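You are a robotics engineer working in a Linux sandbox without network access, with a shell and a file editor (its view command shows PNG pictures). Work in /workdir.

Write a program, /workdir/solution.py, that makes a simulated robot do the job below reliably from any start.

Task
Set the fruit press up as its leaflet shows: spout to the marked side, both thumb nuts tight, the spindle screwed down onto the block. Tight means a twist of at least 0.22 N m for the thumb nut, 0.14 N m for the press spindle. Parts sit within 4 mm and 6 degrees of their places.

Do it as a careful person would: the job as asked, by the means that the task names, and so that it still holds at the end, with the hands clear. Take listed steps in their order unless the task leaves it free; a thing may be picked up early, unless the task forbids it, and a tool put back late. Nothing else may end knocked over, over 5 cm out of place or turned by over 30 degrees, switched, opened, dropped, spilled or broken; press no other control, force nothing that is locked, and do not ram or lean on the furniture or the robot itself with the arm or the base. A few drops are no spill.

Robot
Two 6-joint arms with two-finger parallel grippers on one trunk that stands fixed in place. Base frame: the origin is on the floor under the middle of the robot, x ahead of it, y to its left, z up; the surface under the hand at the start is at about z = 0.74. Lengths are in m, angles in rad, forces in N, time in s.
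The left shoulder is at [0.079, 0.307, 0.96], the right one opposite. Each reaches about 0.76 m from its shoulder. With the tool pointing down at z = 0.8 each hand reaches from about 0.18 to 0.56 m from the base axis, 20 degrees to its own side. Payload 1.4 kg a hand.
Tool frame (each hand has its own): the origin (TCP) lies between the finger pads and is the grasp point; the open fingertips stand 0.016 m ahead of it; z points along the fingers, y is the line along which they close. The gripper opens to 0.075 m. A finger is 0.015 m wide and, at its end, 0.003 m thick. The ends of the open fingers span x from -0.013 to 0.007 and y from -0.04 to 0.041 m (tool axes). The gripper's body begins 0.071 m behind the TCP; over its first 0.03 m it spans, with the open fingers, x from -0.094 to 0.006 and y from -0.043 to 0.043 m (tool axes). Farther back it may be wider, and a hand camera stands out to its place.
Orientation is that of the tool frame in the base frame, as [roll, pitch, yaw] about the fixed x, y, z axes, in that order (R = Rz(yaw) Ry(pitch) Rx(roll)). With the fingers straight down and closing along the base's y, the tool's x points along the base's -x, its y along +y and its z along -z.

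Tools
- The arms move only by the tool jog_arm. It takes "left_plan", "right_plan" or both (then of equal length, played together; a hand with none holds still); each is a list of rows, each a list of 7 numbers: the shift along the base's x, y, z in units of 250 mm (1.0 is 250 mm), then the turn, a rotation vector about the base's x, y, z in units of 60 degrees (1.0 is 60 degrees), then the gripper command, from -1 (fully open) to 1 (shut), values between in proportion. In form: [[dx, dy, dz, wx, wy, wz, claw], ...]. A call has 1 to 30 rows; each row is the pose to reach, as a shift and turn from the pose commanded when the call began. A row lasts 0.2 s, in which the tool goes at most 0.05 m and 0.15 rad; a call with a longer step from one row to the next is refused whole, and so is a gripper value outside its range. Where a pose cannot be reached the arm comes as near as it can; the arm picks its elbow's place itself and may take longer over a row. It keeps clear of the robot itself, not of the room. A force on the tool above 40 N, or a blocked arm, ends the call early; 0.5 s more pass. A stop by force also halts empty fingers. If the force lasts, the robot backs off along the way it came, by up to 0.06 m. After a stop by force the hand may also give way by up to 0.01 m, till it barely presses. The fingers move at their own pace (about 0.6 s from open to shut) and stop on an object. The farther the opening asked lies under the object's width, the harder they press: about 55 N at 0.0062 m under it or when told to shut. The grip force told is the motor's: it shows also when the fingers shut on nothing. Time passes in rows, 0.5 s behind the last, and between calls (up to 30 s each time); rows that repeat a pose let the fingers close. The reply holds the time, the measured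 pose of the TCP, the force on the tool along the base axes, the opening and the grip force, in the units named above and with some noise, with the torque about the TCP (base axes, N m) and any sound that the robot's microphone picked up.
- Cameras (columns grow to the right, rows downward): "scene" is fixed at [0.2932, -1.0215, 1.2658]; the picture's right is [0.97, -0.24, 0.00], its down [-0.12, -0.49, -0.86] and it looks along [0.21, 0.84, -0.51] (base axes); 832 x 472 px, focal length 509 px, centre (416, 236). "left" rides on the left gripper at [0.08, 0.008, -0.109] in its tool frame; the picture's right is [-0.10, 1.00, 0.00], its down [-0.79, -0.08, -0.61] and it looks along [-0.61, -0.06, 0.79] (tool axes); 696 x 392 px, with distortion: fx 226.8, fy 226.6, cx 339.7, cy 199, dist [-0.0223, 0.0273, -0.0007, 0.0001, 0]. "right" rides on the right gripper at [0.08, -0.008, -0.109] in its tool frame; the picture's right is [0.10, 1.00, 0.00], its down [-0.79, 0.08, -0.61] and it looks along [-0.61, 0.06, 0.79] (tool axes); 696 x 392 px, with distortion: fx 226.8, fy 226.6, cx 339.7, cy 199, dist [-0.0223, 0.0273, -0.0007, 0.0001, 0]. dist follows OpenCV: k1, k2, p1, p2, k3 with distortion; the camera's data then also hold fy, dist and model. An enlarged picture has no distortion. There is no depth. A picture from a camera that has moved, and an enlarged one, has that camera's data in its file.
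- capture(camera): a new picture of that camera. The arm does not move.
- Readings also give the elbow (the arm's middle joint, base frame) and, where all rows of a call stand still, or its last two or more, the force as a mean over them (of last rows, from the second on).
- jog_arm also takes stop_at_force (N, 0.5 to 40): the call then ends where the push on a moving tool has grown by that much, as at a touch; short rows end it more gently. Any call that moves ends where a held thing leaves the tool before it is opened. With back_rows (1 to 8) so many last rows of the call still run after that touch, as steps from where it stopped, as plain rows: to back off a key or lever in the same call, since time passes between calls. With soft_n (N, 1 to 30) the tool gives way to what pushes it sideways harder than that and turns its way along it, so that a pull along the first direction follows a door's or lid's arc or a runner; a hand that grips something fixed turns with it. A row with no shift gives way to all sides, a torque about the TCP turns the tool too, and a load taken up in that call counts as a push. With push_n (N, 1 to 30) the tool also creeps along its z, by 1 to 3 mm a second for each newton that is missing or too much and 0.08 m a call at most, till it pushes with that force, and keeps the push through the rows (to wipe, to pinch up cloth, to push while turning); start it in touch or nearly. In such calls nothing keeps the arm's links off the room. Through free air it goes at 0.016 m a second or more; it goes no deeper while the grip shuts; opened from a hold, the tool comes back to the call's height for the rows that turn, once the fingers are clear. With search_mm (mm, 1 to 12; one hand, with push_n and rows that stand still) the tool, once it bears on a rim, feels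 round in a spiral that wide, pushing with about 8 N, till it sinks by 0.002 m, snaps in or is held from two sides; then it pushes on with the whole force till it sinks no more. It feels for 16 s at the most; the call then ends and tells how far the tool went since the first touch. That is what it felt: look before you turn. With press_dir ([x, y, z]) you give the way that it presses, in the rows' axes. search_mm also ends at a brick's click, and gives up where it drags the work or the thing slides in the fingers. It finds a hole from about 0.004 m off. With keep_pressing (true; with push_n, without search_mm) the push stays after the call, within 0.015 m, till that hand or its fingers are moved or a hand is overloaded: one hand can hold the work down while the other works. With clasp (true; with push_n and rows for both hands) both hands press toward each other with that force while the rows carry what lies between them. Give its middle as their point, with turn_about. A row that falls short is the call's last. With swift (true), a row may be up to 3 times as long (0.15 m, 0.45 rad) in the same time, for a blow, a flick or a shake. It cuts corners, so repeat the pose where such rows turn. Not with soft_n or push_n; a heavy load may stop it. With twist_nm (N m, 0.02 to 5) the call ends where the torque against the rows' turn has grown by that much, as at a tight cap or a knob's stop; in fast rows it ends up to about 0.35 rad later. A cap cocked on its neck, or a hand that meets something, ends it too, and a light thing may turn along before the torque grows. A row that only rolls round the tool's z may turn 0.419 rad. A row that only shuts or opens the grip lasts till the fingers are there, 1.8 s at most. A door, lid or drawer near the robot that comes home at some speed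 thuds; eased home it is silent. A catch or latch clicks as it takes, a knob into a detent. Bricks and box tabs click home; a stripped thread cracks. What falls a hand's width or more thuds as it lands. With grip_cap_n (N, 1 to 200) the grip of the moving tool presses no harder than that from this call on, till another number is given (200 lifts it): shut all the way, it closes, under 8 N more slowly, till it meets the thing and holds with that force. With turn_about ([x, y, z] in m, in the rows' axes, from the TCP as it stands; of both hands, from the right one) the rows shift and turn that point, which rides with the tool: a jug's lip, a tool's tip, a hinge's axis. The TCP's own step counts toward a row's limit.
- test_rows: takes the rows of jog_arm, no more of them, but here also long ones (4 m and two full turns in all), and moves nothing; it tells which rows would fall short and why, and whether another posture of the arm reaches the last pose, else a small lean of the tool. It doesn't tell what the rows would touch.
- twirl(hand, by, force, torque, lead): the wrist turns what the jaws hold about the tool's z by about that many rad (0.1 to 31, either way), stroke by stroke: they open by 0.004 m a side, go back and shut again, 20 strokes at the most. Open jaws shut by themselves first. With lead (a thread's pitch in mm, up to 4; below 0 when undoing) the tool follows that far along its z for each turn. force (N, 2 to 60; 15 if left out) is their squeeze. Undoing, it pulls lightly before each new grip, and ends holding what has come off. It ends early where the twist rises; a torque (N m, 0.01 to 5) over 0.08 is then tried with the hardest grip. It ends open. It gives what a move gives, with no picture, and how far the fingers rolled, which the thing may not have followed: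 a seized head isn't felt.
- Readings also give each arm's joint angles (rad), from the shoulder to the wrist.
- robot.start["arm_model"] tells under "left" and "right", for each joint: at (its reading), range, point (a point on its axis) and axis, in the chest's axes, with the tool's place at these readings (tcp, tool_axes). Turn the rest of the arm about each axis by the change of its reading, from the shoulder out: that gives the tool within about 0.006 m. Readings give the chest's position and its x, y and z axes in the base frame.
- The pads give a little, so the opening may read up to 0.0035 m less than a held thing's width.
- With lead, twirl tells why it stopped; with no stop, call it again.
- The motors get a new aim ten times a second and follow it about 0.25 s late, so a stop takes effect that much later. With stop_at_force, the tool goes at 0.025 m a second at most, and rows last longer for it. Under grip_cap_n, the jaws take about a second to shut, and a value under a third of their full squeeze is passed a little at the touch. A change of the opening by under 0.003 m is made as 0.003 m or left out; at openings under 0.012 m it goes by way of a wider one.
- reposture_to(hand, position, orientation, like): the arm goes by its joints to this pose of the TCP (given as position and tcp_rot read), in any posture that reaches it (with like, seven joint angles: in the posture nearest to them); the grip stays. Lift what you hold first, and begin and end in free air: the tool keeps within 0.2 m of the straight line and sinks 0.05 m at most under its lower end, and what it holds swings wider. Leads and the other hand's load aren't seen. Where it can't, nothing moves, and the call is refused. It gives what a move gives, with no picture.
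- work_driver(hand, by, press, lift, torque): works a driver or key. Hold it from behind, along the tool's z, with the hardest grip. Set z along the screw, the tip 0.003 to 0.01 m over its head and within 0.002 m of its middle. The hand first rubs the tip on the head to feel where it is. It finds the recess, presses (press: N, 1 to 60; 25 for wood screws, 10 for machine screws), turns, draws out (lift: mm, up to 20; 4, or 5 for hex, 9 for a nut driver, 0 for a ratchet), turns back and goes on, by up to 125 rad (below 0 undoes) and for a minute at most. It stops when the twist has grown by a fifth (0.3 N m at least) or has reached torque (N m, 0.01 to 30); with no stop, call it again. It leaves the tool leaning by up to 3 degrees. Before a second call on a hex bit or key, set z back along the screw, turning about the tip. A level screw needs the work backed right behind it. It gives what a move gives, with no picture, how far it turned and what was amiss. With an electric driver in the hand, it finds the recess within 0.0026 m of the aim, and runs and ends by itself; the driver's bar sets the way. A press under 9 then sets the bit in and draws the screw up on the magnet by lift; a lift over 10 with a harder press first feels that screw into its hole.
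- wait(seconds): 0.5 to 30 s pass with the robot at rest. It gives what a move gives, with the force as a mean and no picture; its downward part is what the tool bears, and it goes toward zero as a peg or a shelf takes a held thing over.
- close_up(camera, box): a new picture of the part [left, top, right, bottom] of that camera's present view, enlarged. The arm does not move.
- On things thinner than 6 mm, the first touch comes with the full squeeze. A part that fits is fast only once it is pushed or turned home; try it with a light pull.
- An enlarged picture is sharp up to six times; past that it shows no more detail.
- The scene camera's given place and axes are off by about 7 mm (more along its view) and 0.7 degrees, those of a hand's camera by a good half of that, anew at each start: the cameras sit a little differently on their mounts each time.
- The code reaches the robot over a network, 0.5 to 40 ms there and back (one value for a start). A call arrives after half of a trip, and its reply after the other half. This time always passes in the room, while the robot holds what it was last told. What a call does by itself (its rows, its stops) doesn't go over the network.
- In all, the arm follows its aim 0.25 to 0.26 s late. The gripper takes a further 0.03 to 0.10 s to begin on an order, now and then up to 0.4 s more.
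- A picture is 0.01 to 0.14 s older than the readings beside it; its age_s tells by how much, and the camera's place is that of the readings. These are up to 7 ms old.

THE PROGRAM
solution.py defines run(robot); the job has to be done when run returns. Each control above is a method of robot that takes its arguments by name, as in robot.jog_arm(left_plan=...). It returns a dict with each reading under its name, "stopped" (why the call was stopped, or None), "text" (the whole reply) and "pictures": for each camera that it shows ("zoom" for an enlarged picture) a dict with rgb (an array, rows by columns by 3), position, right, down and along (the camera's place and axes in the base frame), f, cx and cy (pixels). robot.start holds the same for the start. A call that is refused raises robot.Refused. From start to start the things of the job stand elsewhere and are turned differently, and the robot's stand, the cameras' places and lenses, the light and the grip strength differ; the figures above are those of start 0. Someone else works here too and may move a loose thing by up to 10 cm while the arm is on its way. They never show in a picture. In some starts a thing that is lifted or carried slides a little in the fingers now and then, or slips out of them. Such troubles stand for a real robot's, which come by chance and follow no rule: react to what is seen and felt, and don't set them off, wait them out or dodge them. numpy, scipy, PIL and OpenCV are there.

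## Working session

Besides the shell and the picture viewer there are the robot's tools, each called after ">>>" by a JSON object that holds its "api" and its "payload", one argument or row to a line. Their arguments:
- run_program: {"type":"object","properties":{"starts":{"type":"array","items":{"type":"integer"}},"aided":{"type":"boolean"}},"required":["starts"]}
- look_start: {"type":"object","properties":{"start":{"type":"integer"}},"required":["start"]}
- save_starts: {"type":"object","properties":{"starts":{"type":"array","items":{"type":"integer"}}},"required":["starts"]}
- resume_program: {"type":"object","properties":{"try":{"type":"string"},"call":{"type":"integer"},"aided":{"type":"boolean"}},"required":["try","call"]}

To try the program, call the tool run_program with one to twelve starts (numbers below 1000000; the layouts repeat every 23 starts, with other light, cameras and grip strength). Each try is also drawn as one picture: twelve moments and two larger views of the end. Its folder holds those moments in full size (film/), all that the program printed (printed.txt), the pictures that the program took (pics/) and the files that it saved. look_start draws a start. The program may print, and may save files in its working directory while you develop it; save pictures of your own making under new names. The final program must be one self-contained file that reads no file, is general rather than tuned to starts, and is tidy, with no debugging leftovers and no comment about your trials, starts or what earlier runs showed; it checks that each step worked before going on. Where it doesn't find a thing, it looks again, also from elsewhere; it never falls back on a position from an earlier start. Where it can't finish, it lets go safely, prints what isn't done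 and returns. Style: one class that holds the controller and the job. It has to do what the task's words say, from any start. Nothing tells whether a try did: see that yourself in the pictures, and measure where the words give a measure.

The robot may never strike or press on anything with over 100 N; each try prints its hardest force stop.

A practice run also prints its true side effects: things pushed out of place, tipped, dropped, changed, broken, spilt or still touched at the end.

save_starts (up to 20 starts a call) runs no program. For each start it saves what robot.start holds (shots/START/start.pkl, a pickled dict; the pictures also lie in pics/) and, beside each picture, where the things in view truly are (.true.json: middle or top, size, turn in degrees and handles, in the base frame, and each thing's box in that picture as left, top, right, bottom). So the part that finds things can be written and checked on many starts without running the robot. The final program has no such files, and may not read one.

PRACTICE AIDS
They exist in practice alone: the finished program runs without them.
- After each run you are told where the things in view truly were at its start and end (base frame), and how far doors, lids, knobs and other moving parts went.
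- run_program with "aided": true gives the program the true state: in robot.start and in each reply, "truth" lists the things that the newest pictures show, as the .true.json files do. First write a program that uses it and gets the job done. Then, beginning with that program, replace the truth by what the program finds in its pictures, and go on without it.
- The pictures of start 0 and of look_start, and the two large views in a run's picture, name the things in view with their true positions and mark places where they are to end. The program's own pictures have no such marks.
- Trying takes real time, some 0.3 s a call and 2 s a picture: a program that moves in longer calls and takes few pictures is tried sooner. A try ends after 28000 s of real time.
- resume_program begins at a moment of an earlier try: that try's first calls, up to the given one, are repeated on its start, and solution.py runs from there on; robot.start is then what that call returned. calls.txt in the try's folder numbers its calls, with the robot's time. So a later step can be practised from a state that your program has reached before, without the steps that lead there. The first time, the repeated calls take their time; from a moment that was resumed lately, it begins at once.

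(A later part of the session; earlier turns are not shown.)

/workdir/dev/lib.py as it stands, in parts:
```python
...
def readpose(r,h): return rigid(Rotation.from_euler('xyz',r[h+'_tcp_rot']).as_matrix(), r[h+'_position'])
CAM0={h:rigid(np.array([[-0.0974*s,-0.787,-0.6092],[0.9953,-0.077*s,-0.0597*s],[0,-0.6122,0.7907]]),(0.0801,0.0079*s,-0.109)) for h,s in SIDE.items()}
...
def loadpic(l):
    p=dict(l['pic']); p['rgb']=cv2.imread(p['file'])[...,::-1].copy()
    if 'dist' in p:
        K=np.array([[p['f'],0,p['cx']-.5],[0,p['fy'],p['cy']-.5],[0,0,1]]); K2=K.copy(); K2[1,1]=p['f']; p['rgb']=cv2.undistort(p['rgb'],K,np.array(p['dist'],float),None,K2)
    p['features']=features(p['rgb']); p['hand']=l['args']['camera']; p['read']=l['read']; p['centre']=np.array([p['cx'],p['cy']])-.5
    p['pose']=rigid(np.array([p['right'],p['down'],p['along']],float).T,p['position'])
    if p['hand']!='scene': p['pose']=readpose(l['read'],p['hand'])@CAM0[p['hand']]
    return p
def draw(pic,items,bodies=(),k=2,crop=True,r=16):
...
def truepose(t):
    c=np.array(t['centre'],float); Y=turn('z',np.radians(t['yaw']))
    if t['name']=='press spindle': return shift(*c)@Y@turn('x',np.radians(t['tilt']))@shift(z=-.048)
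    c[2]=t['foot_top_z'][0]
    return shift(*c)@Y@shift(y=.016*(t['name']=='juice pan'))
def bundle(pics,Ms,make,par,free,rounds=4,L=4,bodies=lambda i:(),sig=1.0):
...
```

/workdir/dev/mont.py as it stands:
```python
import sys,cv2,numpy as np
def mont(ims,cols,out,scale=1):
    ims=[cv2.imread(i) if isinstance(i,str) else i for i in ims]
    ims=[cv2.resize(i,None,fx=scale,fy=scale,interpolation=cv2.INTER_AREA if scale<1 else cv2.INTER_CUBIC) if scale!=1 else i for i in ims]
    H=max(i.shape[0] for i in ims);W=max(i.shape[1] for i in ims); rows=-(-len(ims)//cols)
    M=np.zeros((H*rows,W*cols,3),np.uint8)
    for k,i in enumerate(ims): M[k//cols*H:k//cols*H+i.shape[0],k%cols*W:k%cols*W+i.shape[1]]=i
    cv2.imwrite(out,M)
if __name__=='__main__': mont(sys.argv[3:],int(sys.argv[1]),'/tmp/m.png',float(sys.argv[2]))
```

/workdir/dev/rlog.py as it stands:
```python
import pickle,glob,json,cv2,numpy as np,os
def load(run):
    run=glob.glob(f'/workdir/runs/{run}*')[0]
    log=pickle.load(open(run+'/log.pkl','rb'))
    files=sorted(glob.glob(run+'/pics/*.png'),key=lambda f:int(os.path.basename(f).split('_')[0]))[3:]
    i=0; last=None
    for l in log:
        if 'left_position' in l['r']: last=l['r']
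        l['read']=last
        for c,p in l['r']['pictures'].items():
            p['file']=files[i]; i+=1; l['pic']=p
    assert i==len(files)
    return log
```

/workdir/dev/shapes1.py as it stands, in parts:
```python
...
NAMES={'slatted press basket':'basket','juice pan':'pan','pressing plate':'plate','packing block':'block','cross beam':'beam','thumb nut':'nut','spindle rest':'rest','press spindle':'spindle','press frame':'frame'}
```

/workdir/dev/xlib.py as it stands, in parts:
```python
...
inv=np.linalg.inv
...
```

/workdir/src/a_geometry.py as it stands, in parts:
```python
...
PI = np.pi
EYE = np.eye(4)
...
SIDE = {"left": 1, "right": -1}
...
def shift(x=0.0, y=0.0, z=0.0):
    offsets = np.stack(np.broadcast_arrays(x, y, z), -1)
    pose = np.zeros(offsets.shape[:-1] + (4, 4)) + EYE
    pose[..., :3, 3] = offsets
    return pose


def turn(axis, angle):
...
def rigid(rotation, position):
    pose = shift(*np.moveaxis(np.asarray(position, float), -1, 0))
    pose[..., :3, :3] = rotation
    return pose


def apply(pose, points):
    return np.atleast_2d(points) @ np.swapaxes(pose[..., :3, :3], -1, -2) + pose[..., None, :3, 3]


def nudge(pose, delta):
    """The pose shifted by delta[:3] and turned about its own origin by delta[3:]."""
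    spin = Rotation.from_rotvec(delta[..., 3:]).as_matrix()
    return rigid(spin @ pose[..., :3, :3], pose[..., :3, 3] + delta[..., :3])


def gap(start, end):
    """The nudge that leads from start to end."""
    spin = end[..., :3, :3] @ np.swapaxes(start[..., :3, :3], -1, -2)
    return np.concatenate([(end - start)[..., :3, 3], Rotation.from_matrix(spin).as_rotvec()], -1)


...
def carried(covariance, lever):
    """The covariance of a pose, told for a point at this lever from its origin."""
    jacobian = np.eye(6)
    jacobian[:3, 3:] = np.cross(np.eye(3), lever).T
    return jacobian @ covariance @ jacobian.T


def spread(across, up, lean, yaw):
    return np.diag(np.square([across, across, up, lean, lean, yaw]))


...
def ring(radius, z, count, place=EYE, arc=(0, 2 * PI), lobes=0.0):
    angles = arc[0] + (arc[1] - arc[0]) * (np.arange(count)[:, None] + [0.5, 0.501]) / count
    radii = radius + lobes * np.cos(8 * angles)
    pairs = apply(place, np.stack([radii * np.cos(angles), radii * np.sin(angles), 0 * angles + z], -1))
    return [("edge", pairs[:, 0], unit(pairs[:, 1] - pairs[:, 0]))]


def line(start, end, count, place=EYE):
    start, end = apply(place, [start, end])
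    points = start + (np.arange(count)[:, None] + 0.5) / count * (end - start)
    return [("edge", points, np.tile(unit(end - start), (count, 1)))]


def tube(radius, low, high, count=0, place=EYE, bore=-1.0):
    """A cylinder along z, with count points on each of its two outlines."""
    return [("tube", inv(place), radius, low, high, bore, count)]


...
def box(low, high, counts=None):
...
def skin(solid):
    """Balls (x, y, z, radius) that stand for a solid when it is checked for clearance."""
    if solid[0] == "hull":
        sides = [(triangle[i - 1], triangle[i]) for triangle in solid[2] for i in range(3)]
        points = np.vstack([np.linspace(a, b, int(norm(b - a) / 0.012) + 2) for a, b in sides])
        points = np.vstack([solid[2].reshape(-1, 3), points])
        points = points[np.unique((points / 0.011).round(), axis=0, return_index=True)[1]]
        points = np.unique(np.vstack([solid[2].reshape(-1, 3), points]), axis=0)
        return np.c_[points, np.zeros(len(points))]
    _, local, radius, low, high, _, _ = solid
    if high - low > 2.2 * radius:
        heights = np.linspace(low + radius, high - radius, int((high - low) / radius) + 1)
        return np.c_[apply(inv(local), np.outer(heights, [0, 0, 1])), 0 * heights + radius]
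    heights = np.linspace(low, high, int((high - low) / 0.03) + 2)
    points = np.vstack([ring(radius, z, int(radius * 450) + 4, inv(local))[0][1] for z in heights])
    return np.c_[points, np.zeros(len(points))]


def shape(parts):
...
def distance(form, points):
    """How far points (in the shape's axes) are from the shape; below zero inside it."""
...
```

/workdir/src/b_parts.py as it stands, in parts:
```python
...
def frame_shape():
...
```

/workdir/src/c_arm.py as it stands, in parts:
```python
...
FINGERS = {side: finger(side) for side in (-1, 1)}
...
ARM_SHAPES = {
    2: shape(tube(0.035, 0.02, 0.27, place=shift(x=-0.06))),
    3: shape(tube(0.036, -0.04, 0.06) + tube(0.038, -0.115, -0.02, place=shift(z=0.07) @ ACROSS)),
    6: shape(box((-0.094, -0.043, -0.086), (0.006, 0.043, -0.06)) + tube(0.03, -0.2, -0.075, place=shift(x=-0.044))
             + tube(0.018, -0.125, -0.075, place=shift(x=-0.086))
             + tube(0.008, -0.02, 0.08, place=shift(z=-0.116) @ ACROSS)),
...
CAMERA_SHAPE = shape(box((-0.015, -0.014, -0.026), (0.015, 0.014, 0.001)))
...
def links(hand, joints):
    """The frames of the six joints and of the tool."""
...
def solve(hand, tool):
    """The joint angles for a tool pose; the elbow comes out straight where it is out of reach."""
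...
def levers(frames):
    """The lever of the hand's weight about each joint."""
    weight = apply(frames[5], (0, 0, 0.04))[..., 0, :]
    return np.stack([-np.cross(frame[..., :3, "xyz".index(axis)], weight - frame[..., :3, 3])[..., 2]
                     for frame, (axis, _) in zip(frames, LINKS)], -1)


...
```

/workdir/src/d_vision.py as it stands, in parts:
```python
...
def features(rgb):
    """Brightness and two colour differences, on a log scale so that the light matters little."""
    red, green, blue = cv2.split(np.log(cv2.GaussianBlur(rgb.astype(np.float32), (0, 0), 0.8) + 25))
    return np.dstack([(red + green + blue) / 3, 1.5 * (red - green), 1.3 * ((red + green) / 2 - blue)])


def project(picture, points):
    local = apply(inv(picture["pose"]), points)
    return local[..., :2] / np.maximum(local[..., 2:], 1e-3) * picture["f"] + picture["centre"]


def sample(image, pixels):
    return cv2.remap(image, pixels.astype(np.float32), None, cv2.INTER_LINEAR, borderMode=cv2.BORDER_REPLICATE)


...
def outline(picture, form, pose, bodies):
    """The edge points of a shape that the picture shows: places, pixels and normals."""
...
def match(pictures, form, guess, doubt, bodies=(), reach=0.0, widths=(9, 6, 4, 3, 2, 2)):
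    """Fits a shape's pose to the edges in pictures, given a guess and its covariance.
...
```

```bash
cd /workdir/dev; cat > t2.py <<'E'
from shapes1 import *
for n in range(20):
    s=pickle.load(open(f'../shots/{n}/start.pkl','rb'))
    if n<20: print(n,np.array(s['chest position']),np.array(s['left_position']),np.array(s['right_position']),np.array(s['arm_model']['right']['tcp']) if 'tcp' in s['arm_model']['right'] else '')
for run in ('003','004'):
  L=load(run); prev={}
  for l in L:
    if l['name']=='jog_arm':
        h='left' if 'left_plan' in l['args'] else 'right'
        qc=solve(h,l['cmd'][h]); qr=solve(h,readpose(l['r'],h))
        if h in prev and run=='004' and h=='right': print(h,np.round(qc-prev[h],2),np.round((qr-qc)*1000,1),np.round(gap(l['cmd'][h],readpose(l['r'],h))[:3]*1000,1))
        prev[h]=qc
E
python t2.py
```

```text
0 [0.0001 0.0001 0.96  ] [0.2983 0.4012 0.966 ] [ 0.2814 -0.2761  0.9691] [ 0.2815 -0.2761  0.0092]
1 [-0.0001  0.0002  0.96  ] [0.2596 0.0901 1.004 ] [ 0.2856 -0.1735  0.9907] [ 0.2856 -0.1736  0.0307]
2 [0.0001 0.0001 0.9599] [0.2577 0.092  1.0184] [ 0.2545 -0.4725  0.9679] [ 0.2544 -0.4725  0.0079]
3 [-0.0001 -0.      0.96  ] [0.337  0.2042 0.9694] [ 0.3074 -0.131   0.9695] [ 0.3075 -0.1309  0.0096]
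4 [ 0.0001 -0.0001  0.9602] [0.2884 0.4189 0.9667] [ 0.3433 -0.194   0.9693] [ 0.3435 -0.1939  0.0093]
5 [0.0001 0.     0.9599] [0.0838 0.5618 1.0078] [0.2725 0.0217 0.9688] [0.2724 0.0216 0.0087]
6 [0.     0.     0.9601] [0.2734 0.0129 0.97  ] [ 0.2058 -0.5167  0.9696] [ 0.2059 -0.5168  0.0096]
7 [-0.0001  0.0001  0.9599] [0.2685 0.0457 0.9696] [ 0.2826 -0.1789  1.0031] [ 0.2823 -0.1788  0.043 ]
8 [0.     0.     0.9601] [0.3134 0.3578 0.9671] [ 0.1696 -0.5409  0.9688] [ 0.1694 -0.541   0.0088]
9 [0.0001 0.0001 0.9602] [0.2707 0.0398 0.9713] [ 0.218  -0.5097  0.9685] [ 0.218  -0.5096  0.0083]
10 [-0.   -0.    0.96] [0.2717 0.0131 0.9954] [ 0.3172 -0.2356  0.9697] [ 0.3171 -0.2354  0.0095]
11 [0.     0.0001 0.96  ] [0.3032 0.1368 1.0162] [ 0.3143 -0.1128  0.9696] [ 0.3143 -0.1127  0.0095]
12 [-0.     -0.0001  0.96  ] [0.2729 0.0198 0.9694] [ 0.3115 -0.3052  1.0271] [ 0.3114 -0.305   0.0669]
13 [-0.0001  0.0001  0.9601] [0.317  0.1019 0.9695] [ 0.23   -0.5     0.9683] [ 0.23   -0.5001  0.0083]
14 [ 0.0002 -0.0001  0.9601] [0.315  0.1085 0.9697] [ 0.3011 -0.1421  0.9693] [ 0.3011 -0.1422  0.0091]
15 [-0.      0.0001  0.9599] [0.2673 0.0533 0.999 ] [ 0.3042 -0.2505  0.9693] [ 0.3044 -0.2505  0.0093]
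16 [-0.0001  0.0001  0.96  ] [0.3147 0.1079 0.9696] [ 0.3452 -0.1936  0.9693] [ 0.3451 -0.1935  0.0092]
17 [-0.     -0.0001  0.96  ] [0.2573 0.0939 1.0083] [ 0.241  -0.4916  0.9686] [ 0.241  -0.4917  0.0086]
18 [ 0.0001 -0.0002  0.96  ] [0.2595 0.0844 1.0086] [ 0.2375 -0.4945  0.9685] [ 0.2374 -0.4946  0.0085]
19 [-0.     -0.      0.9601] [0.2998 0.1462 0.9696] [ 0.2796 -0.4394  0.9677] [ 0.2797 -0.4394  0.0077]
right [-0.05 -0.11  0.34  0.04 -0.23  1.7 ] [ -3.8   0.7  -5.1  -0.8   2.6 -12.2] [ 1.1 -1.1  1. ]
right [ 0.27  0.22 -0.25  0.07  0.25 -1.23] [-1.6 -4.5  4.7  1.  -1.9  5.4] [-1.4 -0.1 -0.1]
right [-0.31 -0.14  0.1   0.04 -0.27 -2.14] [ 3.1 -1.3 -0.  -1.7  3.   1.1] [0.4 0.1 0.3]
right [-0.12 -0.37  0.39 -0.32 -0.07  1.38] [  7.   14.2 -12.4   8.2   5.8 -29.5] [ 0.7 -1.3  0.9]
right [-0.07  0.72 -0.47  0.32 -0.07 -1.53] [  1.   -6.    5.8  -5.9   9.7 -20.8] [ 0.3 -1.4 -0.5]
right [-0.1   0.06  0.11 -0.07 -0.19  0.04] [  6.8  -2.9  -7.6   6.8  16.5 -27.7] [ 1.1 -1.5  1.1]
right [-0.56  0.74 -1.05  0.11  0.2   2.97] [ -0.4  17.6 -37.2  19.7  -9.9 -36.1] [ 1.7 -1.2  2.3]
right [ 0.29 -0.07 -0.01 -0.12  0.48 -0.72] [ -2.5  29.6 -34.2  29.2  -8.7 -18. ] [-1.2  0.5 -3.7]
right [-0.16 -0.09  0.07  0.06 -0.31 -1.38] [  4.9  19.9 -23.1  12.6   8.3 -20. ] [ 1.6 -1.5 -2.7]
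right [ 0.22 -0.77  1.2  -0.87  0.29  1.6 ] [ -3.8  17.3 -19.1  12.5  -6.3 -27.6] [ 0.7 -1.8 -0.4]
right [ 0.09  0.26 -0.28  0.03  0.26  0.03] [ -3.3   4.1 -14.7  10.   -9.8 -27.9] [ 1.  -1.1  2. ]
right [-0.15 -0.22  0.29 -0.19 -0.3  -0.67] [  7.8  15.5 -18.2  15.    5.7 -11.7] [ 1.9 -0.  -0.5]
right [ 0.14  0.72 -1.    0.88 -0.35  1.34] [ -7.4   5.4 -13.7   6.9  -0.  -38.9] [-1.  -3.4  1.1]
right [ 0.1  -0.18 -0.13  0.17  0.19 -3.12] [ -5.    7.8  -6.7   3.1   0.7 -25.1] [ 0.7 -2.6 -1.4]
right [ 0.05  0.04  0.16 -0.17 -0.03  0.19] [ -2.5  -6.   -8.7   8.5   8.  -32.4] [ 1.  -2.9  4.8]
right [-0.2  -0.21  0.25 -0.11 -0.26 -0.08] [  2.7   4.9  -3.4   4.9  13.2 -20.6] [-0.2 -1.2 -1.3]
right [-0.14 -0.19  0.35 -0.25 -0.17  0.18] [ -0.5   3.9  -5.6  11.6   7.9 -38.7] [-0.6 -1.6 -0.4]
right [-0.03  0.13 -0.09  0.06  0.01  0.11] [  2.2  -1.9  -4.2   4.3   1.4 -32.7] [ 1.5 -0.9  1.5]
right [ 0.81 -0.01 -0.37  0.3   0.99 -0.5 ] [ -6.8  -3.3   9.7  -5.5  -0.3 -24.2] [-0.4 -2.5 -1.4]
right [-0.3   0.09 -0.22  0.2  -0.49  3.3 ] [ -4.    4.5  -7.2   0.4  -2.2 -35.8] [-0.2 -1.4  0.2]
right [ 0.18 -0.04  0.12 -0.13  0.16  0.47] [ -9.    7.1  -7.9   0.8 -10.4 -38.9] [ 0.3 -1.5 -0.5]
right [-0.45  0.09 -0.09  0.08 -0.49 -3.38] [  6.2  -4.1  -2.7   2.9  14.2 -17.1] [ 0.4 -0.2  1.9]
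right [ 0.05 -0.24  0.5  -0.49  0.04  0.84] [ -0.6  11.3 -15.6  17.6  -1.1 -34.1] [ 0.3 -1.4 -0.2]
right [-0.22 -0.14  0.18  0.   -0.16 -0.72] [  7.4  10.8 -14.2   5.2  14.7 -20.1] [ 2.5 -2.1 -0.1]
right [ 0.32  0.99 -1.31  0.51  0.36  3.28] [ -7.7  12.9 -40.   17.4  -6.1 -35.8] [ 0.9 -3.1  4.4]
right [-0.47 -1.17  1.09 -0.18  0.17 -1.95] [  2.6  20.8 -28.4  15.6  -5.5 -23.8] [ 2.6 -1.9  2. ]
```

```bash
cd /workdir/dev; cat > t3.py <<'E'
from shapes1 import *
L=load('003'); pics=[loadpic(l) for l in L if l['tag']=='frame' and 'pic' in l]
F=shift(.495,-.15,.74)@turn('z',-PI/2); form=frame_shape(); sights=[]
for p in pics:
    lever=F[:3,3]-p['pose'][:3,3]
    M,c,s=match([p],form,F,carried(spread(.01,.01,.04,.04),lever)+spread(.005,.005,0,.02),reach=.04,widths=(14,9,6,4,3,2,2))
    p['M']=M; p['cov']=c; p['s']=s
print(np.round([p['s'] for p in pics],2)); print([round(p['f']) for p in pics])
pickle.dump([{k:v for k,v in p.items() if k!='features'} for p in pics],open('/tmp/fr2.pkl','wb'))
mont([draw(p,[(form,p['M'])],k=2) for p in (pics[3],pics[20])],2,'/tmp/m.png')
for n in range(0,20,3):
    s=pickle.load(open(f'../shots/{n}/start.pkl','rb')); p=s['pictures']['right']
    print(p['f'],p['cx'],p['cy'],gap(CAM0['right'],inv(readpose(s,'right'))@rigid(np.array([p['right'],p['down'],p['along']],float).T,p['position'])),s['right_tcp_rot'])
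E
python t3.py
```

```text
[0.74 0.82 0.83 0.69 0.82 0.75 0.82 0.77 0.75 0.77 0.76 0.71 0.81 0.83 0.73 0.8  0.78 0.8  0.76 0.82 0.82 0.75 0.78 0.76 0.77 0.74 0.78 0.71 0.8  0.75 0.75 0.78]
[374, 430, 438, 423, 432, 438, 428, 378, 351, 341, 464, 334, 475, 460, 331, 376, 353, 386, 383, 442, 409, 458, 445, 446, 478, 419, 456, 438, 451, 353, 440, 468]
226.8 339.7 199.0 [-0.     -0.0003 -0.0003  0.0018 -0.0007 -0.0009] [3.136, 0.003, 3.141]
226.8 339.7 199.0 [-0.      0.0006 -0.0002 -0.0011 -0.0009 -0.0002] [3.133, 0.007, -3.14]
226.8 339.7 199.0 [ 0.0002 -0.0001 -0.0003 -0.0003 -0.0013 -0.0001] [-3.131, -0.001, 3.14]
226.8 339.7 199.0 [-0.0002 -0.0001  0.0001 -0.0015  0.0024  0.0016] [-3.128, -0.001, 3.14]
226.8 339.7 199.0 [-0.0005  0.0005  0.0003  0.0005  0.0013  0.0011] [3.138, 0.007, -3.133]
226.8 339.7 199.0 [ 0.0003 -0.0005 -0.0002  0.0012  0.0004  0.0001] [3.136, 0.002, -3.14]
226.8 339.7 199.0 [-0.0003  0.0001 -0.      0.0011 -0.0002  0.0007] [-3.128, -0.002, 3.138]
```

View /tmp/m.png

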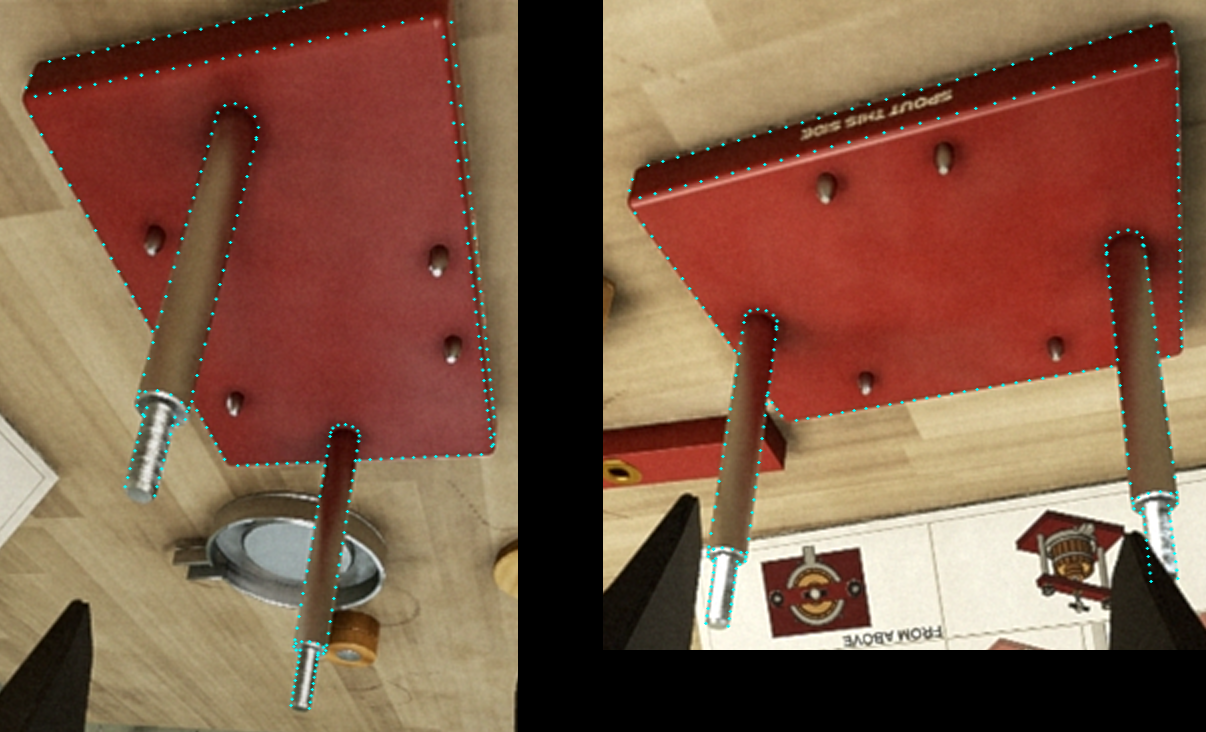

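```bash
cd /workdir/dev; cat > t4.py <<'E'
from shapes1 import *
pics=pickle.load(open('/tmp/fr2.pkl','rb'))
for p in pics: p['features']=features(p['rgb'])
par=dict(a=.1112,b=.079,h=.02,px=.088,pr=.008,ph=.152,sr=.0045,sh=.187,x1=.020,y1=.066,x2=.042,y2=.054,nr=.003,nh=.031,ab=.1115,bb=.0795)
def frame(p):
    s=box((-p['a'],-p['b'],0),(p['a'],p['b'],p['h']),(30,24,2))
    for M in shift(x=np.array([-p['px'],p['px']])):
        s+=tube(p['pr'],p['h'],p['ph'],20,M)+ring(p['pr'],p['h'],12,M)+ring(p['pr'],p['ph'],12,M)+tube(p['sr'],p['ph'],p['sh'],10,M)+ring(p['sr']-.0005,p['sh'],8,M)
    for x,y in((p['x1'],-p['y1']),(-p['x1'],-p['y1']),(p['x2'],p['y2']),(-p['x2'],p['y2'])):
        s+=tube(p['nr'],p['h'],p['nh']-.002,4,shift(x,y))+ring(p['nr'],p['h'],8,shift(x,y))+ring(.001,p['nh'],4,shift(x,y))
    return shape(s)
Ms=[p['M'] for p in pics]
par=bundle(pics,Ms,frame,par,[k for k in par if k not in('px','ab','bb')],rounds=6,L=3)
ims=[]
for z in (.02,.026,.031):
    g=np.stack(np.meshgrid(np.arange(-.07,.07,.00033),np.arange(-.085,.075,.00033)),-1); P=np.dstack([g,0*g[...,0]+z])
    st=[sample(p['rgb'],project(p,apply(M,P))) for p,M in zip(pics,Ms)]
    ims.append(np.median(st,0).astype(np.uint8)[...,::-1])
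mont(ims,3,'/tmp/m.png')
E
python t4.py
```

```text
{'a': 111.03, 'b': 78.66, 'h': 19.92, 'px': 88.0, 'pr': 8.09, 'ph': 150.76, 'sr': 4.43, 'sh': 183.39, 'x1': 19.11, 'y1': 65.96, 'x2': 44.94, 'y2': 53.3, 'nr': 2.82, 'nh': 29.35, 'ab': 111.5, 'bb': 79.5} [0.66 0.74 0.75 0.64 0.73 0.67 0.73 0.66 0.67 0.7  0.7  0.66 0.73 0.75 0.65 0.73 0.69 0.72 0.67 0.74 0.74 0.66 0.72 0.71 0.72 0.7  0.69 0.67 0.72 0.65 0.69 0.72]
```

View /tmp/m.png

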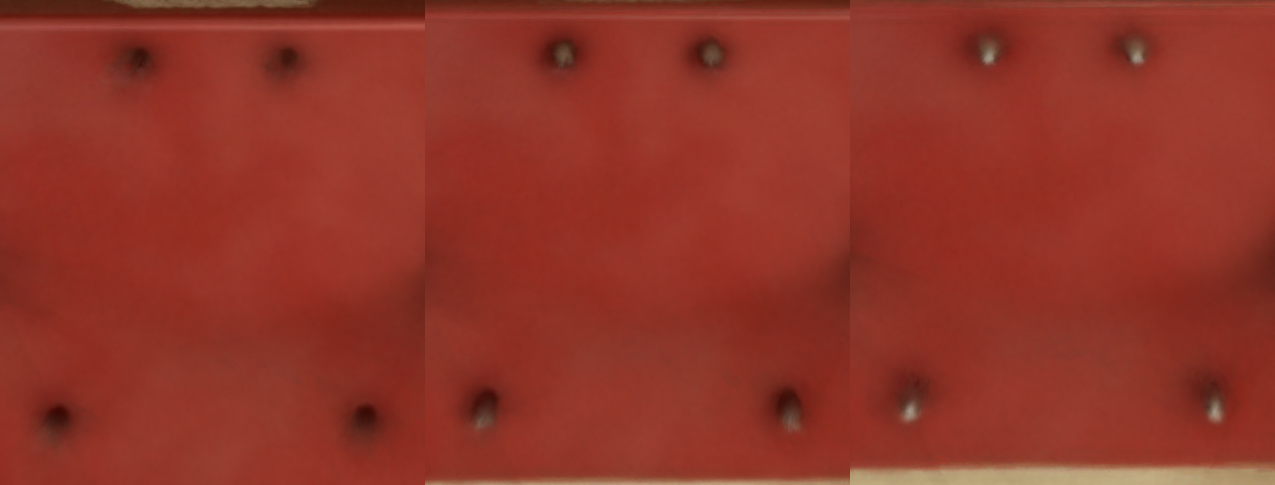

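```bash
cd /workdir; python - <<'E'
s=open('src/a_geometry.py').read()
old=s[s.index('    if solid[0] == "hull":\n        sides = [(triangle'):s.index('    _, local, radius, low, high, _, _ = solid\n    if high - low')]
new='''    if solid[0] == "hull":
        weights = np.array([(a, b, 24 - a - b) for a in range(25) for b in range(25 - a)]) / 24
        points = (weights @ solid[2]).reshape(-1, 3)
        points = points[np.unique((points / 0.014).round(), axis=0, return_index=True)[1]]
        sides = np.linspace(solid[2], np.roll(solid[2], 1, axis=1), 4).reshape(-1, 3)
        points = np.unique(np.vstack([sides, points]).round(5), axis=0)
        return np.c_[points, np.zeros(len(points))]
'''
open('src/a_geometry.py','w').write(s.replace(old,new))
E
cat > src/b_parts.py <<'E'
# The parts of the press. The frame's x runs through its posts; the spout's side is -y.

POST_X, POST_TOP, STUD_TOP, BASE_TOP = 0.088, 0.151, 0.187, 0.02
BEAM_TOP, BAR_Z = 0.02, 0.087
PINS = turn("z", np.radians([45, 135, -70, -110])) @ shift(x=0.072)
ACROSS = turn("y", PI / 2)


def frame_shape():
    parts = box((-0.111, -0.0788, 0), (0.111, 0.0788, BASE_TOP), (30, 24, 2))
    for post in shift(x=np.array([-POST_X, POST_X])):
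        parts += (tube(0.008, BASE_TOP, POST_TOP, 20, post) + ring(0.008, BASE_TOP, 12, post)
                  + ring(0.008, POST_TOP, 12, post) + tube(0.0045, POST_TOP, STUD_TOP - 0.002, 10, post))
    for pin in PINS:
        parts += tube(0.0035, BASE_TOP, BASE_TOP + 0.012, 0, pin)
    return shape(parts)


def pan_shape():
    arc = (0.22 - PI / 2, 1.5 * PI - 0.22)
    parts = (tube(0.066, 0, 0.022, 4, bore=0.063) + tube(0.066, 0, 0.004) + tube(0.04, 0, 0.01)
             + ring(0.066, 0.022, 70, arc=arc) + ring(0.063, 0.022, 70, arc=arc) + ring(0.066, 0, 50, arc=arc)
             + ring(0.0426, 0.004, 30) + ring(0.04, 0.01, 40) + box((-0.013, -0.097, 0.006), (0.013, -0.065, 0.008)))
    for side in (-1, 1):
        inner, outer = 0.01 * side, 0.013 * side
        parts += (box((min(inner, outer), -0.097, 0.006), (max(inner, outer), -0.065, 0.021))
                  + line((outer, -0.097, 0.006), (outer, -0.097, 0.021), 6))
        for x, z in ((inner, 0.021), (outer, 0.021), (outer, 0.0065)):
            parts += line((x, -0.068, z), (x, -0.096, z), 12)
    return shape(parts)


def basket_shape():
    parts = (tube(0.051, 0, 0.085, bore=0.0444) + tube(0.0444, 0, 0.0626)
             + ring(0.051, 0.085, 72) + ring(0.0444, 0.085, 72) + ring(0.0484, 0, 30))
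    for low, high in ((0.01, 0.0214), (0.0583, 0.0675)):
        parts += tube(0.0525, low, high, 4, bore=0.051) + ring(0.0525, low, 50) + ring(0.0525, high, 50)
    return shape(parts)


def spindle_shape():
    bar = shift(z=BAR_Z) @ ACROSS
    return shape(tube(0.0046, 0, 0.029, 12) + ring(0.0046, 0, 12) + tube(0.0057, 0.029, 0.075, 20)
                 + tube(0.0112, 0.075, 0.096, 8) + ring(0.0112, 0.075, 24) + ring(0.0112, 0.096, 24)
                 + tube(0.0068, -0.029, 0.029, 30, bar) + ring(0.0068, -0.029, 16, bar) + ring(0.0068, 0.029, 16, bar))


SHAPES = {
    "frame": frame_shape(),
    "pan": pan_shape(),
    "basket": basket_shape(),
    "plate": shape(tube(0.042, 0, 0.012, 3) + ring(0.042, 0.012, 70) + ring(0.0412, 0, 50)
                   + tube(0.0125, 0.012, 0.027, 6) + ring(0.0125, 0.012, 16) + ring(0.0125, 0.027, 24)),
    "block": shape(tube(0.024, 0, 0.031, 12) + ring(0.024, 0.031, 50) + ring(0.024, 0, 50)
                   + ring(0.024, 0.016, 30) + ring(0.011, 0.032, 40)),
    "beam": shape(box((-0.1075, -0.0175, 0), (0.1075, 0.0175, BEAM_TOP), (36, 10, 5))
                  + ring(0.006, BEAM_TOP, 20, shift(x=-POST_X)) + ring(0.006, BEAM_TOP, 20, shift(x=POST_X))
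                  + ring(0.013, 0.022, 30) + ring(0.007, 0.022, 20)),
    "nut": shape(tube(0.016, 0.008, 0.022) + tube(0.0105, 0, 0.008, 3) + ring(0.0105, 0, 30) + ring(0.0054, 0.022, 24)
                 + ring(0.0167, 0.022, 72, lobes=0.0007) + ring(0.0167, 0.008, 56, lobes=0.0007)),
    "spindle": spindle_shape(),
    "rest": shape(box((-0.075, -0.025, 0), (0.075, 0.025, 0.0416), (40, 14, 12))
                  + ring(0.0066, 0.0416, 20, shift(x=0.05))),
}
E
sed -i '/^ACROSS = turn/d' src/c_arm.py
cd dev; cat > t5.py <<'E'
from shapes1 import *
print({k:len(v['balls']) for k,v in SHAPES.items()},[len(v['balls']) for v in ARM_SHAPES.values()],len(FINGERS[1]['balls']),len(CAMERA_SHAPE['balls']))
pics=pickle.load(open('/tmp/fr2.pkl','rb')); F=shift(.495,-.15,.74)@turn('z',-PI/2)
for p in pics:
    p['features']=features(p['rgb']); p['M'],p['cov'],_=match([p],SHAPES['frame'],p['M'],spread(.01,.01,.1,.1),widths=(3,2,2))
def cam(h,q,e): return links(h,q+e[:6]+e[6:12]*levers(links(h,q)))[-1]@nudge(EYE,e[12:18])@CAM0[h]
SIG=np.r_[[.04]*6,.001,.05,.05,.2,.2,.2,[.004]*3,[.008]*3]; E={}
for h in SIDE:
    ps=[p for p in pics if p['hand']==h]; q=np.array([solve(h,readpose(p['read'],h)) for p in ps]); C=np.array([F@inv(p['M'])@p['pose'] for p in ps])
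    f=lambda e: np.r_[(gap(cam(h,q,e),C)/[.0008,.0008,.0008,.002,.002,.002]).ravel(),e/SIG]
    e=least_squares(f,np.zeros(18)).x; E[h]=e; print(h,e,gap(cam(h,q,e),C).std(0)*1000)
pickle.dump(E,open('/tmp/E0.pkl','wb'))
tr={t['name']:t for t in json.load(open('../shots/0/pics/000_scene.true.json'))['things']}
L=load('004')
for full,n in NAMES.items():
    if n in('frame',): continue
    ps=[loadpic(l) for l in L if l['tag']==full and 'pic' in l]; out=[]
    for p in ps:
        h=p['hand']; p['pose']=cam(h,solve(h,readpose(p['read'],h)),E[h])
        M,c,s=match([p],SHAPES[n],truepose(tr[full]),spread(.01,.01,.02,.1),reach=.01); g=gap(truepose(tr[full]),M)
        d=truepose(tr[full])[:3,3]-p['pose'][:3,3]; out.append([*(g[:3]*1000),g[:3]@d/(d@d)*100,s])
    print(n,np.mean(out,0).round(2),np.std(out,0).round(2))
E
python t5.py
```

```text
{'frame': 542, 'pan': 333, 'basket': 304, 'plate': 62, 'block': 42, 'beam': 137, 'nut': 38, 'spindle': 43, 'rest': 204} [8, 6, 199] 209 68
left [-0.      0.014   0.0004  0.0171 -0.0217  0.0003 -0.     -0.0111  0.0316 -0.0358  0.1112 -0.      0.002   0.0014 -0.0014 -0.0018 -0.0032 -0.0002] [0.8132 1.135  2.0464 2.5908 2.1137 2.4524]
right [-0.0074  0.0112 -0.003   0.0125 -0.0044  0.0099 -0.     -0.0174  0.0212 -0.0447 -0.0071 -0.      0.0041  0.0005  0.0071 -0.0005  0.0052  0.0003] [1.0677 0.9372 1.2276 2.8771 2.9034 2.4198]
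basket [-4.94  0.87 -4.76  1.39  0.76] [2.06 1.39 0.98 0.21 0.02]
pan [-3.31  3.39 -8.81  1.29  0.74] [1.92 1.02 0.6  1.1  0.06]
plate [-5.21  2.89 -6.81  1.14  0.71] [1.35 1.49 1.55 0.84 0.02]
block [-4.54  5.6  -9.1   2.13  0.87] [3.13 1.99 1.64 0.89 0.02]
beam [-2.52 -1.82 -0.28  0.24  0.68] [0. 0. 0. 0. 0.]
nut [-2.36 -1.99 -4.11  0.74  0.77] [1.01 0.88 1.99 0.44 0.04]
rest [-3.91 -1.23 -4.3   0.46  0.78] [1.03 1.   0.48 0.59 0.03]
spindle [-4.14 -4.31 -7.3   2.59  0.61] [1.91 2.94 2.99 1.3  0.05]
```

```bash
cd /workdir/dev; cat > t6.py <<'E'
from shapes1 import *
pics=pickle.load(open('/tmp/fr2.pkl','rb')); F=shift(.495,-.15,.74)@turn('z',-PI/2); obs=[]
tr={t['name']:t for t in json.load(open('../shots/0/pics/000_scene.true.json'))['things']}
for p in pics:
    p['features']=features(p['rgb']); M,c,_=match([p],SHAPES['frame'],p['M'],spread(.01,.01,.1,.1),widths=(3,2,2)); obs.append(('frame',p,M,c,F))
L=load('004')
for full,n in NAMES.items():
    if n in('frame',): continue
    for p in [loadpic(l) for l in L if l['tag']==full and 'pic' in l]:
        M,c,s=match([p],SHAPES[n],truepose(tr[full]),spread(.03,.03,.05,.1),reach=.025); obs.append((n,p,M,c,truepose(tr[full])))
obs=[(n,p['hand'],solve(p['hand'],readpose(p['read'],p['hand'])),inv(p['pose'])@M,c+carried(spread(.0007,.0007,.002,.002),M[:3,3]-p['pose'][:3,3]),T) for n,p,M,c,T in obs]
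pickle.dump(obs,open('/tmp/obs.pkl','wb'))
E
python t6.py; cat > t7.py <<'E'
from shapes1 import *
obs=pickle.load(open('/tmp/obs.pkl','rb'))
def cam(h,q,e): return links(h,q+e[:6]+e[6:12]*levers(links(h,q)))[-1]@nudge(EYE,e[12:18])@CAM0[h]
SIG=np.r_[[.04]*6,.001,.05,.05,.2,.2,.2,[.004]*3,[.008]*3]; names=sorted({o[0] for o in obs})
def res(x,use,raw=False):
    out=[]
    for n,h,q,S,c,T in obs:
        if n not in use: continue
        S=S.copy(); S[:3,3]*=1+x[36+names.index(n)]
        g=gap(T,cam(h,q,x[:18] if h=='left' else x[18:36])@S); out.append((n,h,g) if raw else np.linalg.solve(np.linalg.cholesky(c),g))
    return out if raw else np.r_[np.ravel(out),x[:18]/SIG,x[18:36]/SIG,x[36:]/.02]
for use in (names,[n for n in names if n!='frame']):
    r=least_squares(res,np.zeros(36+len(names)),args=(use,)); x=r.x; print(np.mean(r.fun**2),x[:18],x[18:36],dict(zip(names,(x[36:]*100).round(2))),sep='\n')
    R=res(x,names,True)
    for n in names:
        for h in SIDE:
            g=np.array([o[2] for o in R if o[0]==n and o[1]==h])
            if len(g): print(n,h,(g.mean(0)*1000).round(1),(g.std(0)*1000).round(1))
E
python t7.py
```

```text
2.1900441522324283
[ 0.0061  0.006  -0.052   0.0276 -0.0111  0.0046  0.      0.011   0.1235  0.1211 -0.1954  0.      0.0053 -0.0001 -0.0055 -0.0039  0.0048  0.0002]
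[-0.0035  0.0096 -0.0435  0.0233 -0.0054  0.013  -0.     -0.0022  0.1052  0.0554 -0.0883 -0.      0.0066  0.0003  0.0017  0.0005  0.0061  0.0005]
{'basket': np.float64(1.42), 'beam': np.float64(2.82), 'block': np.float64(0.74), 'frame': np.float64(1.9), 'nut': np.float64(1.72), 'pan': np.float64(1.23), 'plate': np.float64(1.67), 'rest': np.float64(1.74), 'spindle': np.float64(-0.78)}
basket right [ -1.1   0.5  -0.3   0.4   1.1 -15.8] [1.  0.7 0.7 5.1 8.2 1.4]
beam right [ -0.7   0.9   0.3  13.1 -16.4  -5. ] [0. 0. 0. 0. 0. 0.]
block left [-0.7  3.  -0.9  5.8 -7.5  4.2] [1.  1.2 0.7 3.3 3.9 2.3]
frame left [-0.8 -2.2  2.2 -3.2  2.9 -1.4] [1.5 1.1 1.  4.3 4.2 3.2]
frame right [-0.4  2.   0.6  0.9  1.9  0.9] [0.9 1.2 1.  3.4 3.5 2.4]
nut right [-0.3 -0.5 -1.1  8.8 -3.7  5.7] [1.3 0.7 2.  8.8 7.9 5.4]
pan left [-1.4  1.3 -1.6  3.1  4.3  1.1] [1.2 1.6 1.2 8.3 3.1 6.1]
plate left [ 0.4 -1.  -0.2 -3.6 -2.6  4.1] [1.4 1.3 0.9 4.8 5.8 3.4]
rest right [-0.5 -0.9 -0.8 -2.3 -8.4 -0.4] [0.9 1.6 1.  2.5 6.  3.7]
spindle right [ -2.1  -3.9   0.6   7.5  24.4 -12.5] [ 1.1  1.5  2.1 25.8 20.1  8.8]
1.5119361400809022
[ 0.0038  0.0149 -0.0128  0.0181 -0.0114  0.0019  0.     -0.0173  0.0122  0.0651 -0.4056 -0.      0.0026  0.0007 -0.0015  0.001   0.0063 -0.0001]
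[ 0.0012  0.0121 -0.0293  0.0199 -0.0059  0.0158 -0.      0.0027  0.0469  0.1287 -0.0443 -0.      0.0059  0.0008  0.     -0.0009  0.0072  0.0005]
{'basket': np.float64(1.57), 'beam': np.float64(2.65), 'block': np.float64(-0.92), 'frame': np.float64(0.0), 'nut': np.float64(1.7), 'pan': np.float64(-0.45), 'plate': np.float64(-0.37), 'rest': np.float64(1.47), 'spindle': np.float64(-0.98)}
basket right [ -0.6   1.5   0.1   0.5   2.4 -13.3] [0.8 1.3 0.9 5.1 7.9 1.8]
beam right [  0.2   2.3   0.   13.8 -16.6  -3.4] [0. 0. 0. 0. 0. 0.]
block left [  0.3   1.9  -0.1   2.2 -12.7   3.5] [1.1 0.9 0.7 1.  1.9 1.1]
frame left [ -0.5  -4.5   7.8 -11.1   1.6  -3.4] [1.2 0.5 0.9 3.5 3.5 4.1]
frame right [-5.4  3.5  7.9  2.5  4.3  3.7] [1.5 2.8 0.7 3.5 3.5 2.5]
nut right [ 0.3  1.4 -0.6  9.9 -2.4  8. ] [1.  0.7 1.9 8.9 7.4 5.5]
pan left [-0.2 -0.4 -0.  -3.   0.6 -0.6] [0.8 1.2 0.6 7.3 4.6 4.2]
plate left [-0.7 -1.6 -0.1 -5.5  0.3  3.2] [0.8 1.  1.1 4.6 3.8 2.1]
rest right [-0.5  0.4 -0.1 -1.5 -5.8  2. ] [0.2 1.5 0.8 3.  5.  3.2]
spindle right [ -0.5  -2.2   1.2  10.2  24.7 -10. ] [ 1.   1.3  1.9 25.  20.4  9. ]
```

```bash
cd /workdir/dev; cat > t8.py <<'E'
from shapes1 import *
# in wide pictures: fit each thing separately, then one camera pose + f scale + per-kind scale
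T=json.load(open('../shots/0/pics/000_scene.true.json'))['things']; items=[(NAMES[t['name']],truepose(t)) for t in T if t['name'] in NAMES]
L=load('004'); pics=[loadpic(l) for l in L if l['tag']=='full' and 'pic' in l]
E=pickle.load(open('/tmp/E0.pkl','rb'))
def armb(h,tool):
    return [(FINGERS[s],tool@shift(y=s*.0375)) for s in(-1,1)]+[(ARM_SHAPES[6],tool)]
rows=[]
for p in pics:
    h=p['hand']; tool=readpose(p['read'],h); own=armb(h,tool@shift(-.004,0,-.003))
    # whole scene as one rigid thing
    obs=[]
    for i,(n,M) in enumerate(items):
        if n in('nut','spindle'): continue
        bodies=own+[(SHAPES[m],P) for j,(m,P) in enumerate(items) if j!=i]
        full=len(outline(p,SHAPES[n],M,[])[0]); vis=len(outline(p,SHAPES[n],M,bodies)[0])
        if vis<50 or vis<.8*full: continue
        P,c,s=match([p],SHAPES[n],M,spread(.02,.02,.03,.05),bodies,reach=.02,widths=(4,3,2,2))
        if s>.5: obs.append((n,P,c,M))
    if len(obs)>=3 and any(o[0]=='frame' for o in obs): rows.append((p,obs))
print(len(rows),[len(r[1]) for r in rows])
for p,obs in rows:
    eye=p['pose'][:3,3]
    def res(x,raw=False):
        D=shift(*eye)@nudge(EYE,x)@shift(*-eye)
        return [(n,gap(M,D@P)) for n,P,c,M in obs] if raw else np.ravel([np.linalg.solve(np.linalg.cholesky(c+spread(.0004,.0002,.001,.01)),gap(M,D@P)) for n,P,c,M in obs])
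    x=least_squares(res,np.zeros(6)).x
    print(p['hand'],(x*1000).round(1),[(n,float(round(g[:3]@(M[:3,3]-eye)/norm(M[:3,3]-eye)**2*100,1))) for (n,g),(_,_,_,M) in zip(res(x,True),obs)],(res(x,True)[-1][1]*1000).round(1))
E
python t8.py
```

```text
16 [4, 3, 4, 4, 4, 7, 3, 3, 5, 4, 5, 3, 3, 4, 3, 3]
right [  4.5   4.3  -3.9   5.7  17.3 -12.5] [('basket', 0.8), ('beam', 1.0), ('rest', 0.1), ('frame', -1.0)] [-1.9  0.4  4.1 -3.6 10.5  2.2]
right [  0.2  -1.8  -2.2  -9.8  25.7 -14.4] [('basket', 0.8), ('beam', -0.1), ('frame', -0.4)] [-1.3 -0.5  1.6 -8.6 11.4  3.7]
right [ -1.    3.5  -7.4  26.5  17.2 -17.7] [('pan', 1.7), ('basket', 0.0), ('block', 2.2), ('frame', -0.0)] [-0.4  1.2  2.5  6.   5.9  2. ]
right [  5.4   4.9  -2.8  13.4  19.8 -15.1] [('basket', 0.5), ('beam', -0.1), ('rest', -0.3), ('frame', -1.6)] [-1.9 -0.7  6.3 -1.9  3.   5.4]
right [  6.    0.4  -3.8  15.   17.  -19.7] [('basket', 1.1), ('beam', 0.1), ('rest', -0.2), ('frame', -1.7)] [-0.5  0.1  6.2 -5.9  2.7  4.1]
right [ -3.1   2.   -5.2  21.8  23.8 -18.5] [('pan', 1.9), ('basket', 2.4), ('plate', 2.0), ('block', 2.9), ('beam', 0.4), ('rest', 0.2), ('frame', -0.4)] [-0.5  0.5  3.4  2.8  4.   2.9]
right [  9.3   3.1  -8.4   5.1  30.9 -19.8] [('basket', 0.3), ('beam', 0.1), ('frame', -0.9)] [  1.4  -1.6   2.7 -16.    1.2  -5.8]
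left [ 2.3 -3.6  1.9 30.1 19.8  2.1] [('pan', -0.1), ('plate', 1.3), ('frame', 1.7)] [ 6.2 -1.3 -4.7  4.8 19.  -7.5]
left [-3.3  8.6  3.2 21.7 25.   9.3] [('pan', 2.3), ('basket', 2.7), ('plate', -0.6), ('block', 2.8), ('frame', -0.1)] [ -1.2  -2.4   4.1  -5.   10.7 -15.1]
left [-6.8  2.5  4.3 21.6 16.4 15.2] [('pan', 2.2), ('plate', 0.9), ('block', 1.5), ('frame', 0.6)] [ 1.9 -3.5 -0.   8.9 -5.6  1.2]
left [-2.5  4.7  2.5 16.7 18.9 10.4] [('pan', 0.4), ('basket', -0.7), ('block', 0.8), ('beam', 1.3), ('frame', -0.3)] [-0.7 -0.3  3.1 -0.5  4.8 -3.8]
left [-2.7  4.5  3.1 27.7 22.3  7. ] [('pan', 0.2), ('block', 0.8), ('frame', 0.7)] [ 0.5 -3.  -0.2 -0.1 -2.8 -6.6]
left [-6.1  0.5  0.4 26.2 18.5 10.1] [('pan', 1.7), ('block', 1.9), ('frame', -0.2)] [ 0.1  0.4  1.2  8.2 -6.9  1.3]
left [-6.9  3.   3.2 11.7 32.  13.7] [('pan', 0.4), ('basket', -0.4), ('block', 0.3), ('frame', -0.2)] [-0.5 -0.4  3.4 -0.4  6.1  2. ]
left [-6.8 -4.1  3.9 16.6 17.1 12.6] [('pan', -0.1), ('block', 2.0), ('frame', -0.1)] [-0.   0.2  0.9  8.8 -3.   3.9]
left [-8.2 -2.6  3.7 15.5 19.1 12.9] [('pan', 0.4), ('block', 1.7), ('frame', 0.3)] [ 0.7 -1.5  0.2  7.5 -6.9  3. ]
```

```bash
cd /workdir; cat >> src/c_arm.py <<'E'


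def sagged(hand, joints, errors):
    """By how much the joints stand off their readings: zero errors, and sag under the hand's weight."""
    return errors[:6] + errors[6:12] * levers(links(hand, joints))


def clearance(movers, obstacles):
    """The room (up to 0.06) that shapes have among obstacles, for each of their stacked poses."""
    points = np.concatenate([apply(poses, form["balls"][:, :3]) for form, poses in movers], -2)
    radii = np.concatenate([form["balls"][:, 3] for form, _ in movers])
    room = np.minimum(points[..., 2] - TABLE_Z, 0.06 + radii)
    squares = np.einsum("...i,...i", points, points)
    for form, pose in obstacles:
        middle = apply(pose, form["middle"])[0]
        near = squares - 2 * points @ middle + middle @ middle < (form["radius"] + 0.06 + radii) ** 2
        if near.any():
            room[near] = np.minimum(room[near], distance(form, apply(inv(pose), points[near])))
    return (room - radii).min(-1)
E
cd dev; python - <<'E'
from lib import *
for k,f in [('finger',FINGERS[1]),('body',ARM_SHAPES[6]),('cam',CAMERA_SHAPE)]: print(k,len(f['balls']))
s=pickle.load(open('../shots/0/start.pkl','rb')); print(s['text'][:1500])
E
cat ../runs/005_start0/calls.txt | head -8
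```

```text
finger 209
body 199
cam 68
time_s: 0.0
left_position: [0.2983, 0.4012, 0.966]
left_tcp_rot: [3.132, -0.005, -3.14]
left_contact_force: [-0.6, -0.7, -0.4]
left_moment: [-0.01, -0.01, -0.04]
left_grip_width: 0.075
left_grasp_force: 0.0
left_joint angles: [-0.339, 0.108, 0.0, 1.77, 1.267, 1.581, -0.337]
left_elbow: [0.106, 0.316, 1.2219]
right_position: [0.2814, -0.2761, 0.9691]
right_tcp_rot: [3.136, 0.003, 3.141]
right_contact_force: [-0.1, -0.1, -0.3]
right_moment: [0.01, -0.01, 0.0]
right_grip_width: 0.075
right_grasp_force: 0.0
right_joint angles: [0.087, -0.023, 0.0, 1.89, 1.271, 1.566, 0.086]
right_elbow: [0.0741, -0.299, 1.2239]
chest position: [0.0001, 0.0001, 0.96]
chest axes: [[1.0, 0.0, 0.0], [0.0, 1.0, 0.0], [0.0, 0.0, 1.0]]
1 2.8 s jog_arm
2 2.8 s close_up
3 2.8 s close_up
4 2.8 s close_up
5 5.1 s jog_arm
6 5.2 s close_up
7 7.9 s jog_arm
8 7.9 s close_up
```

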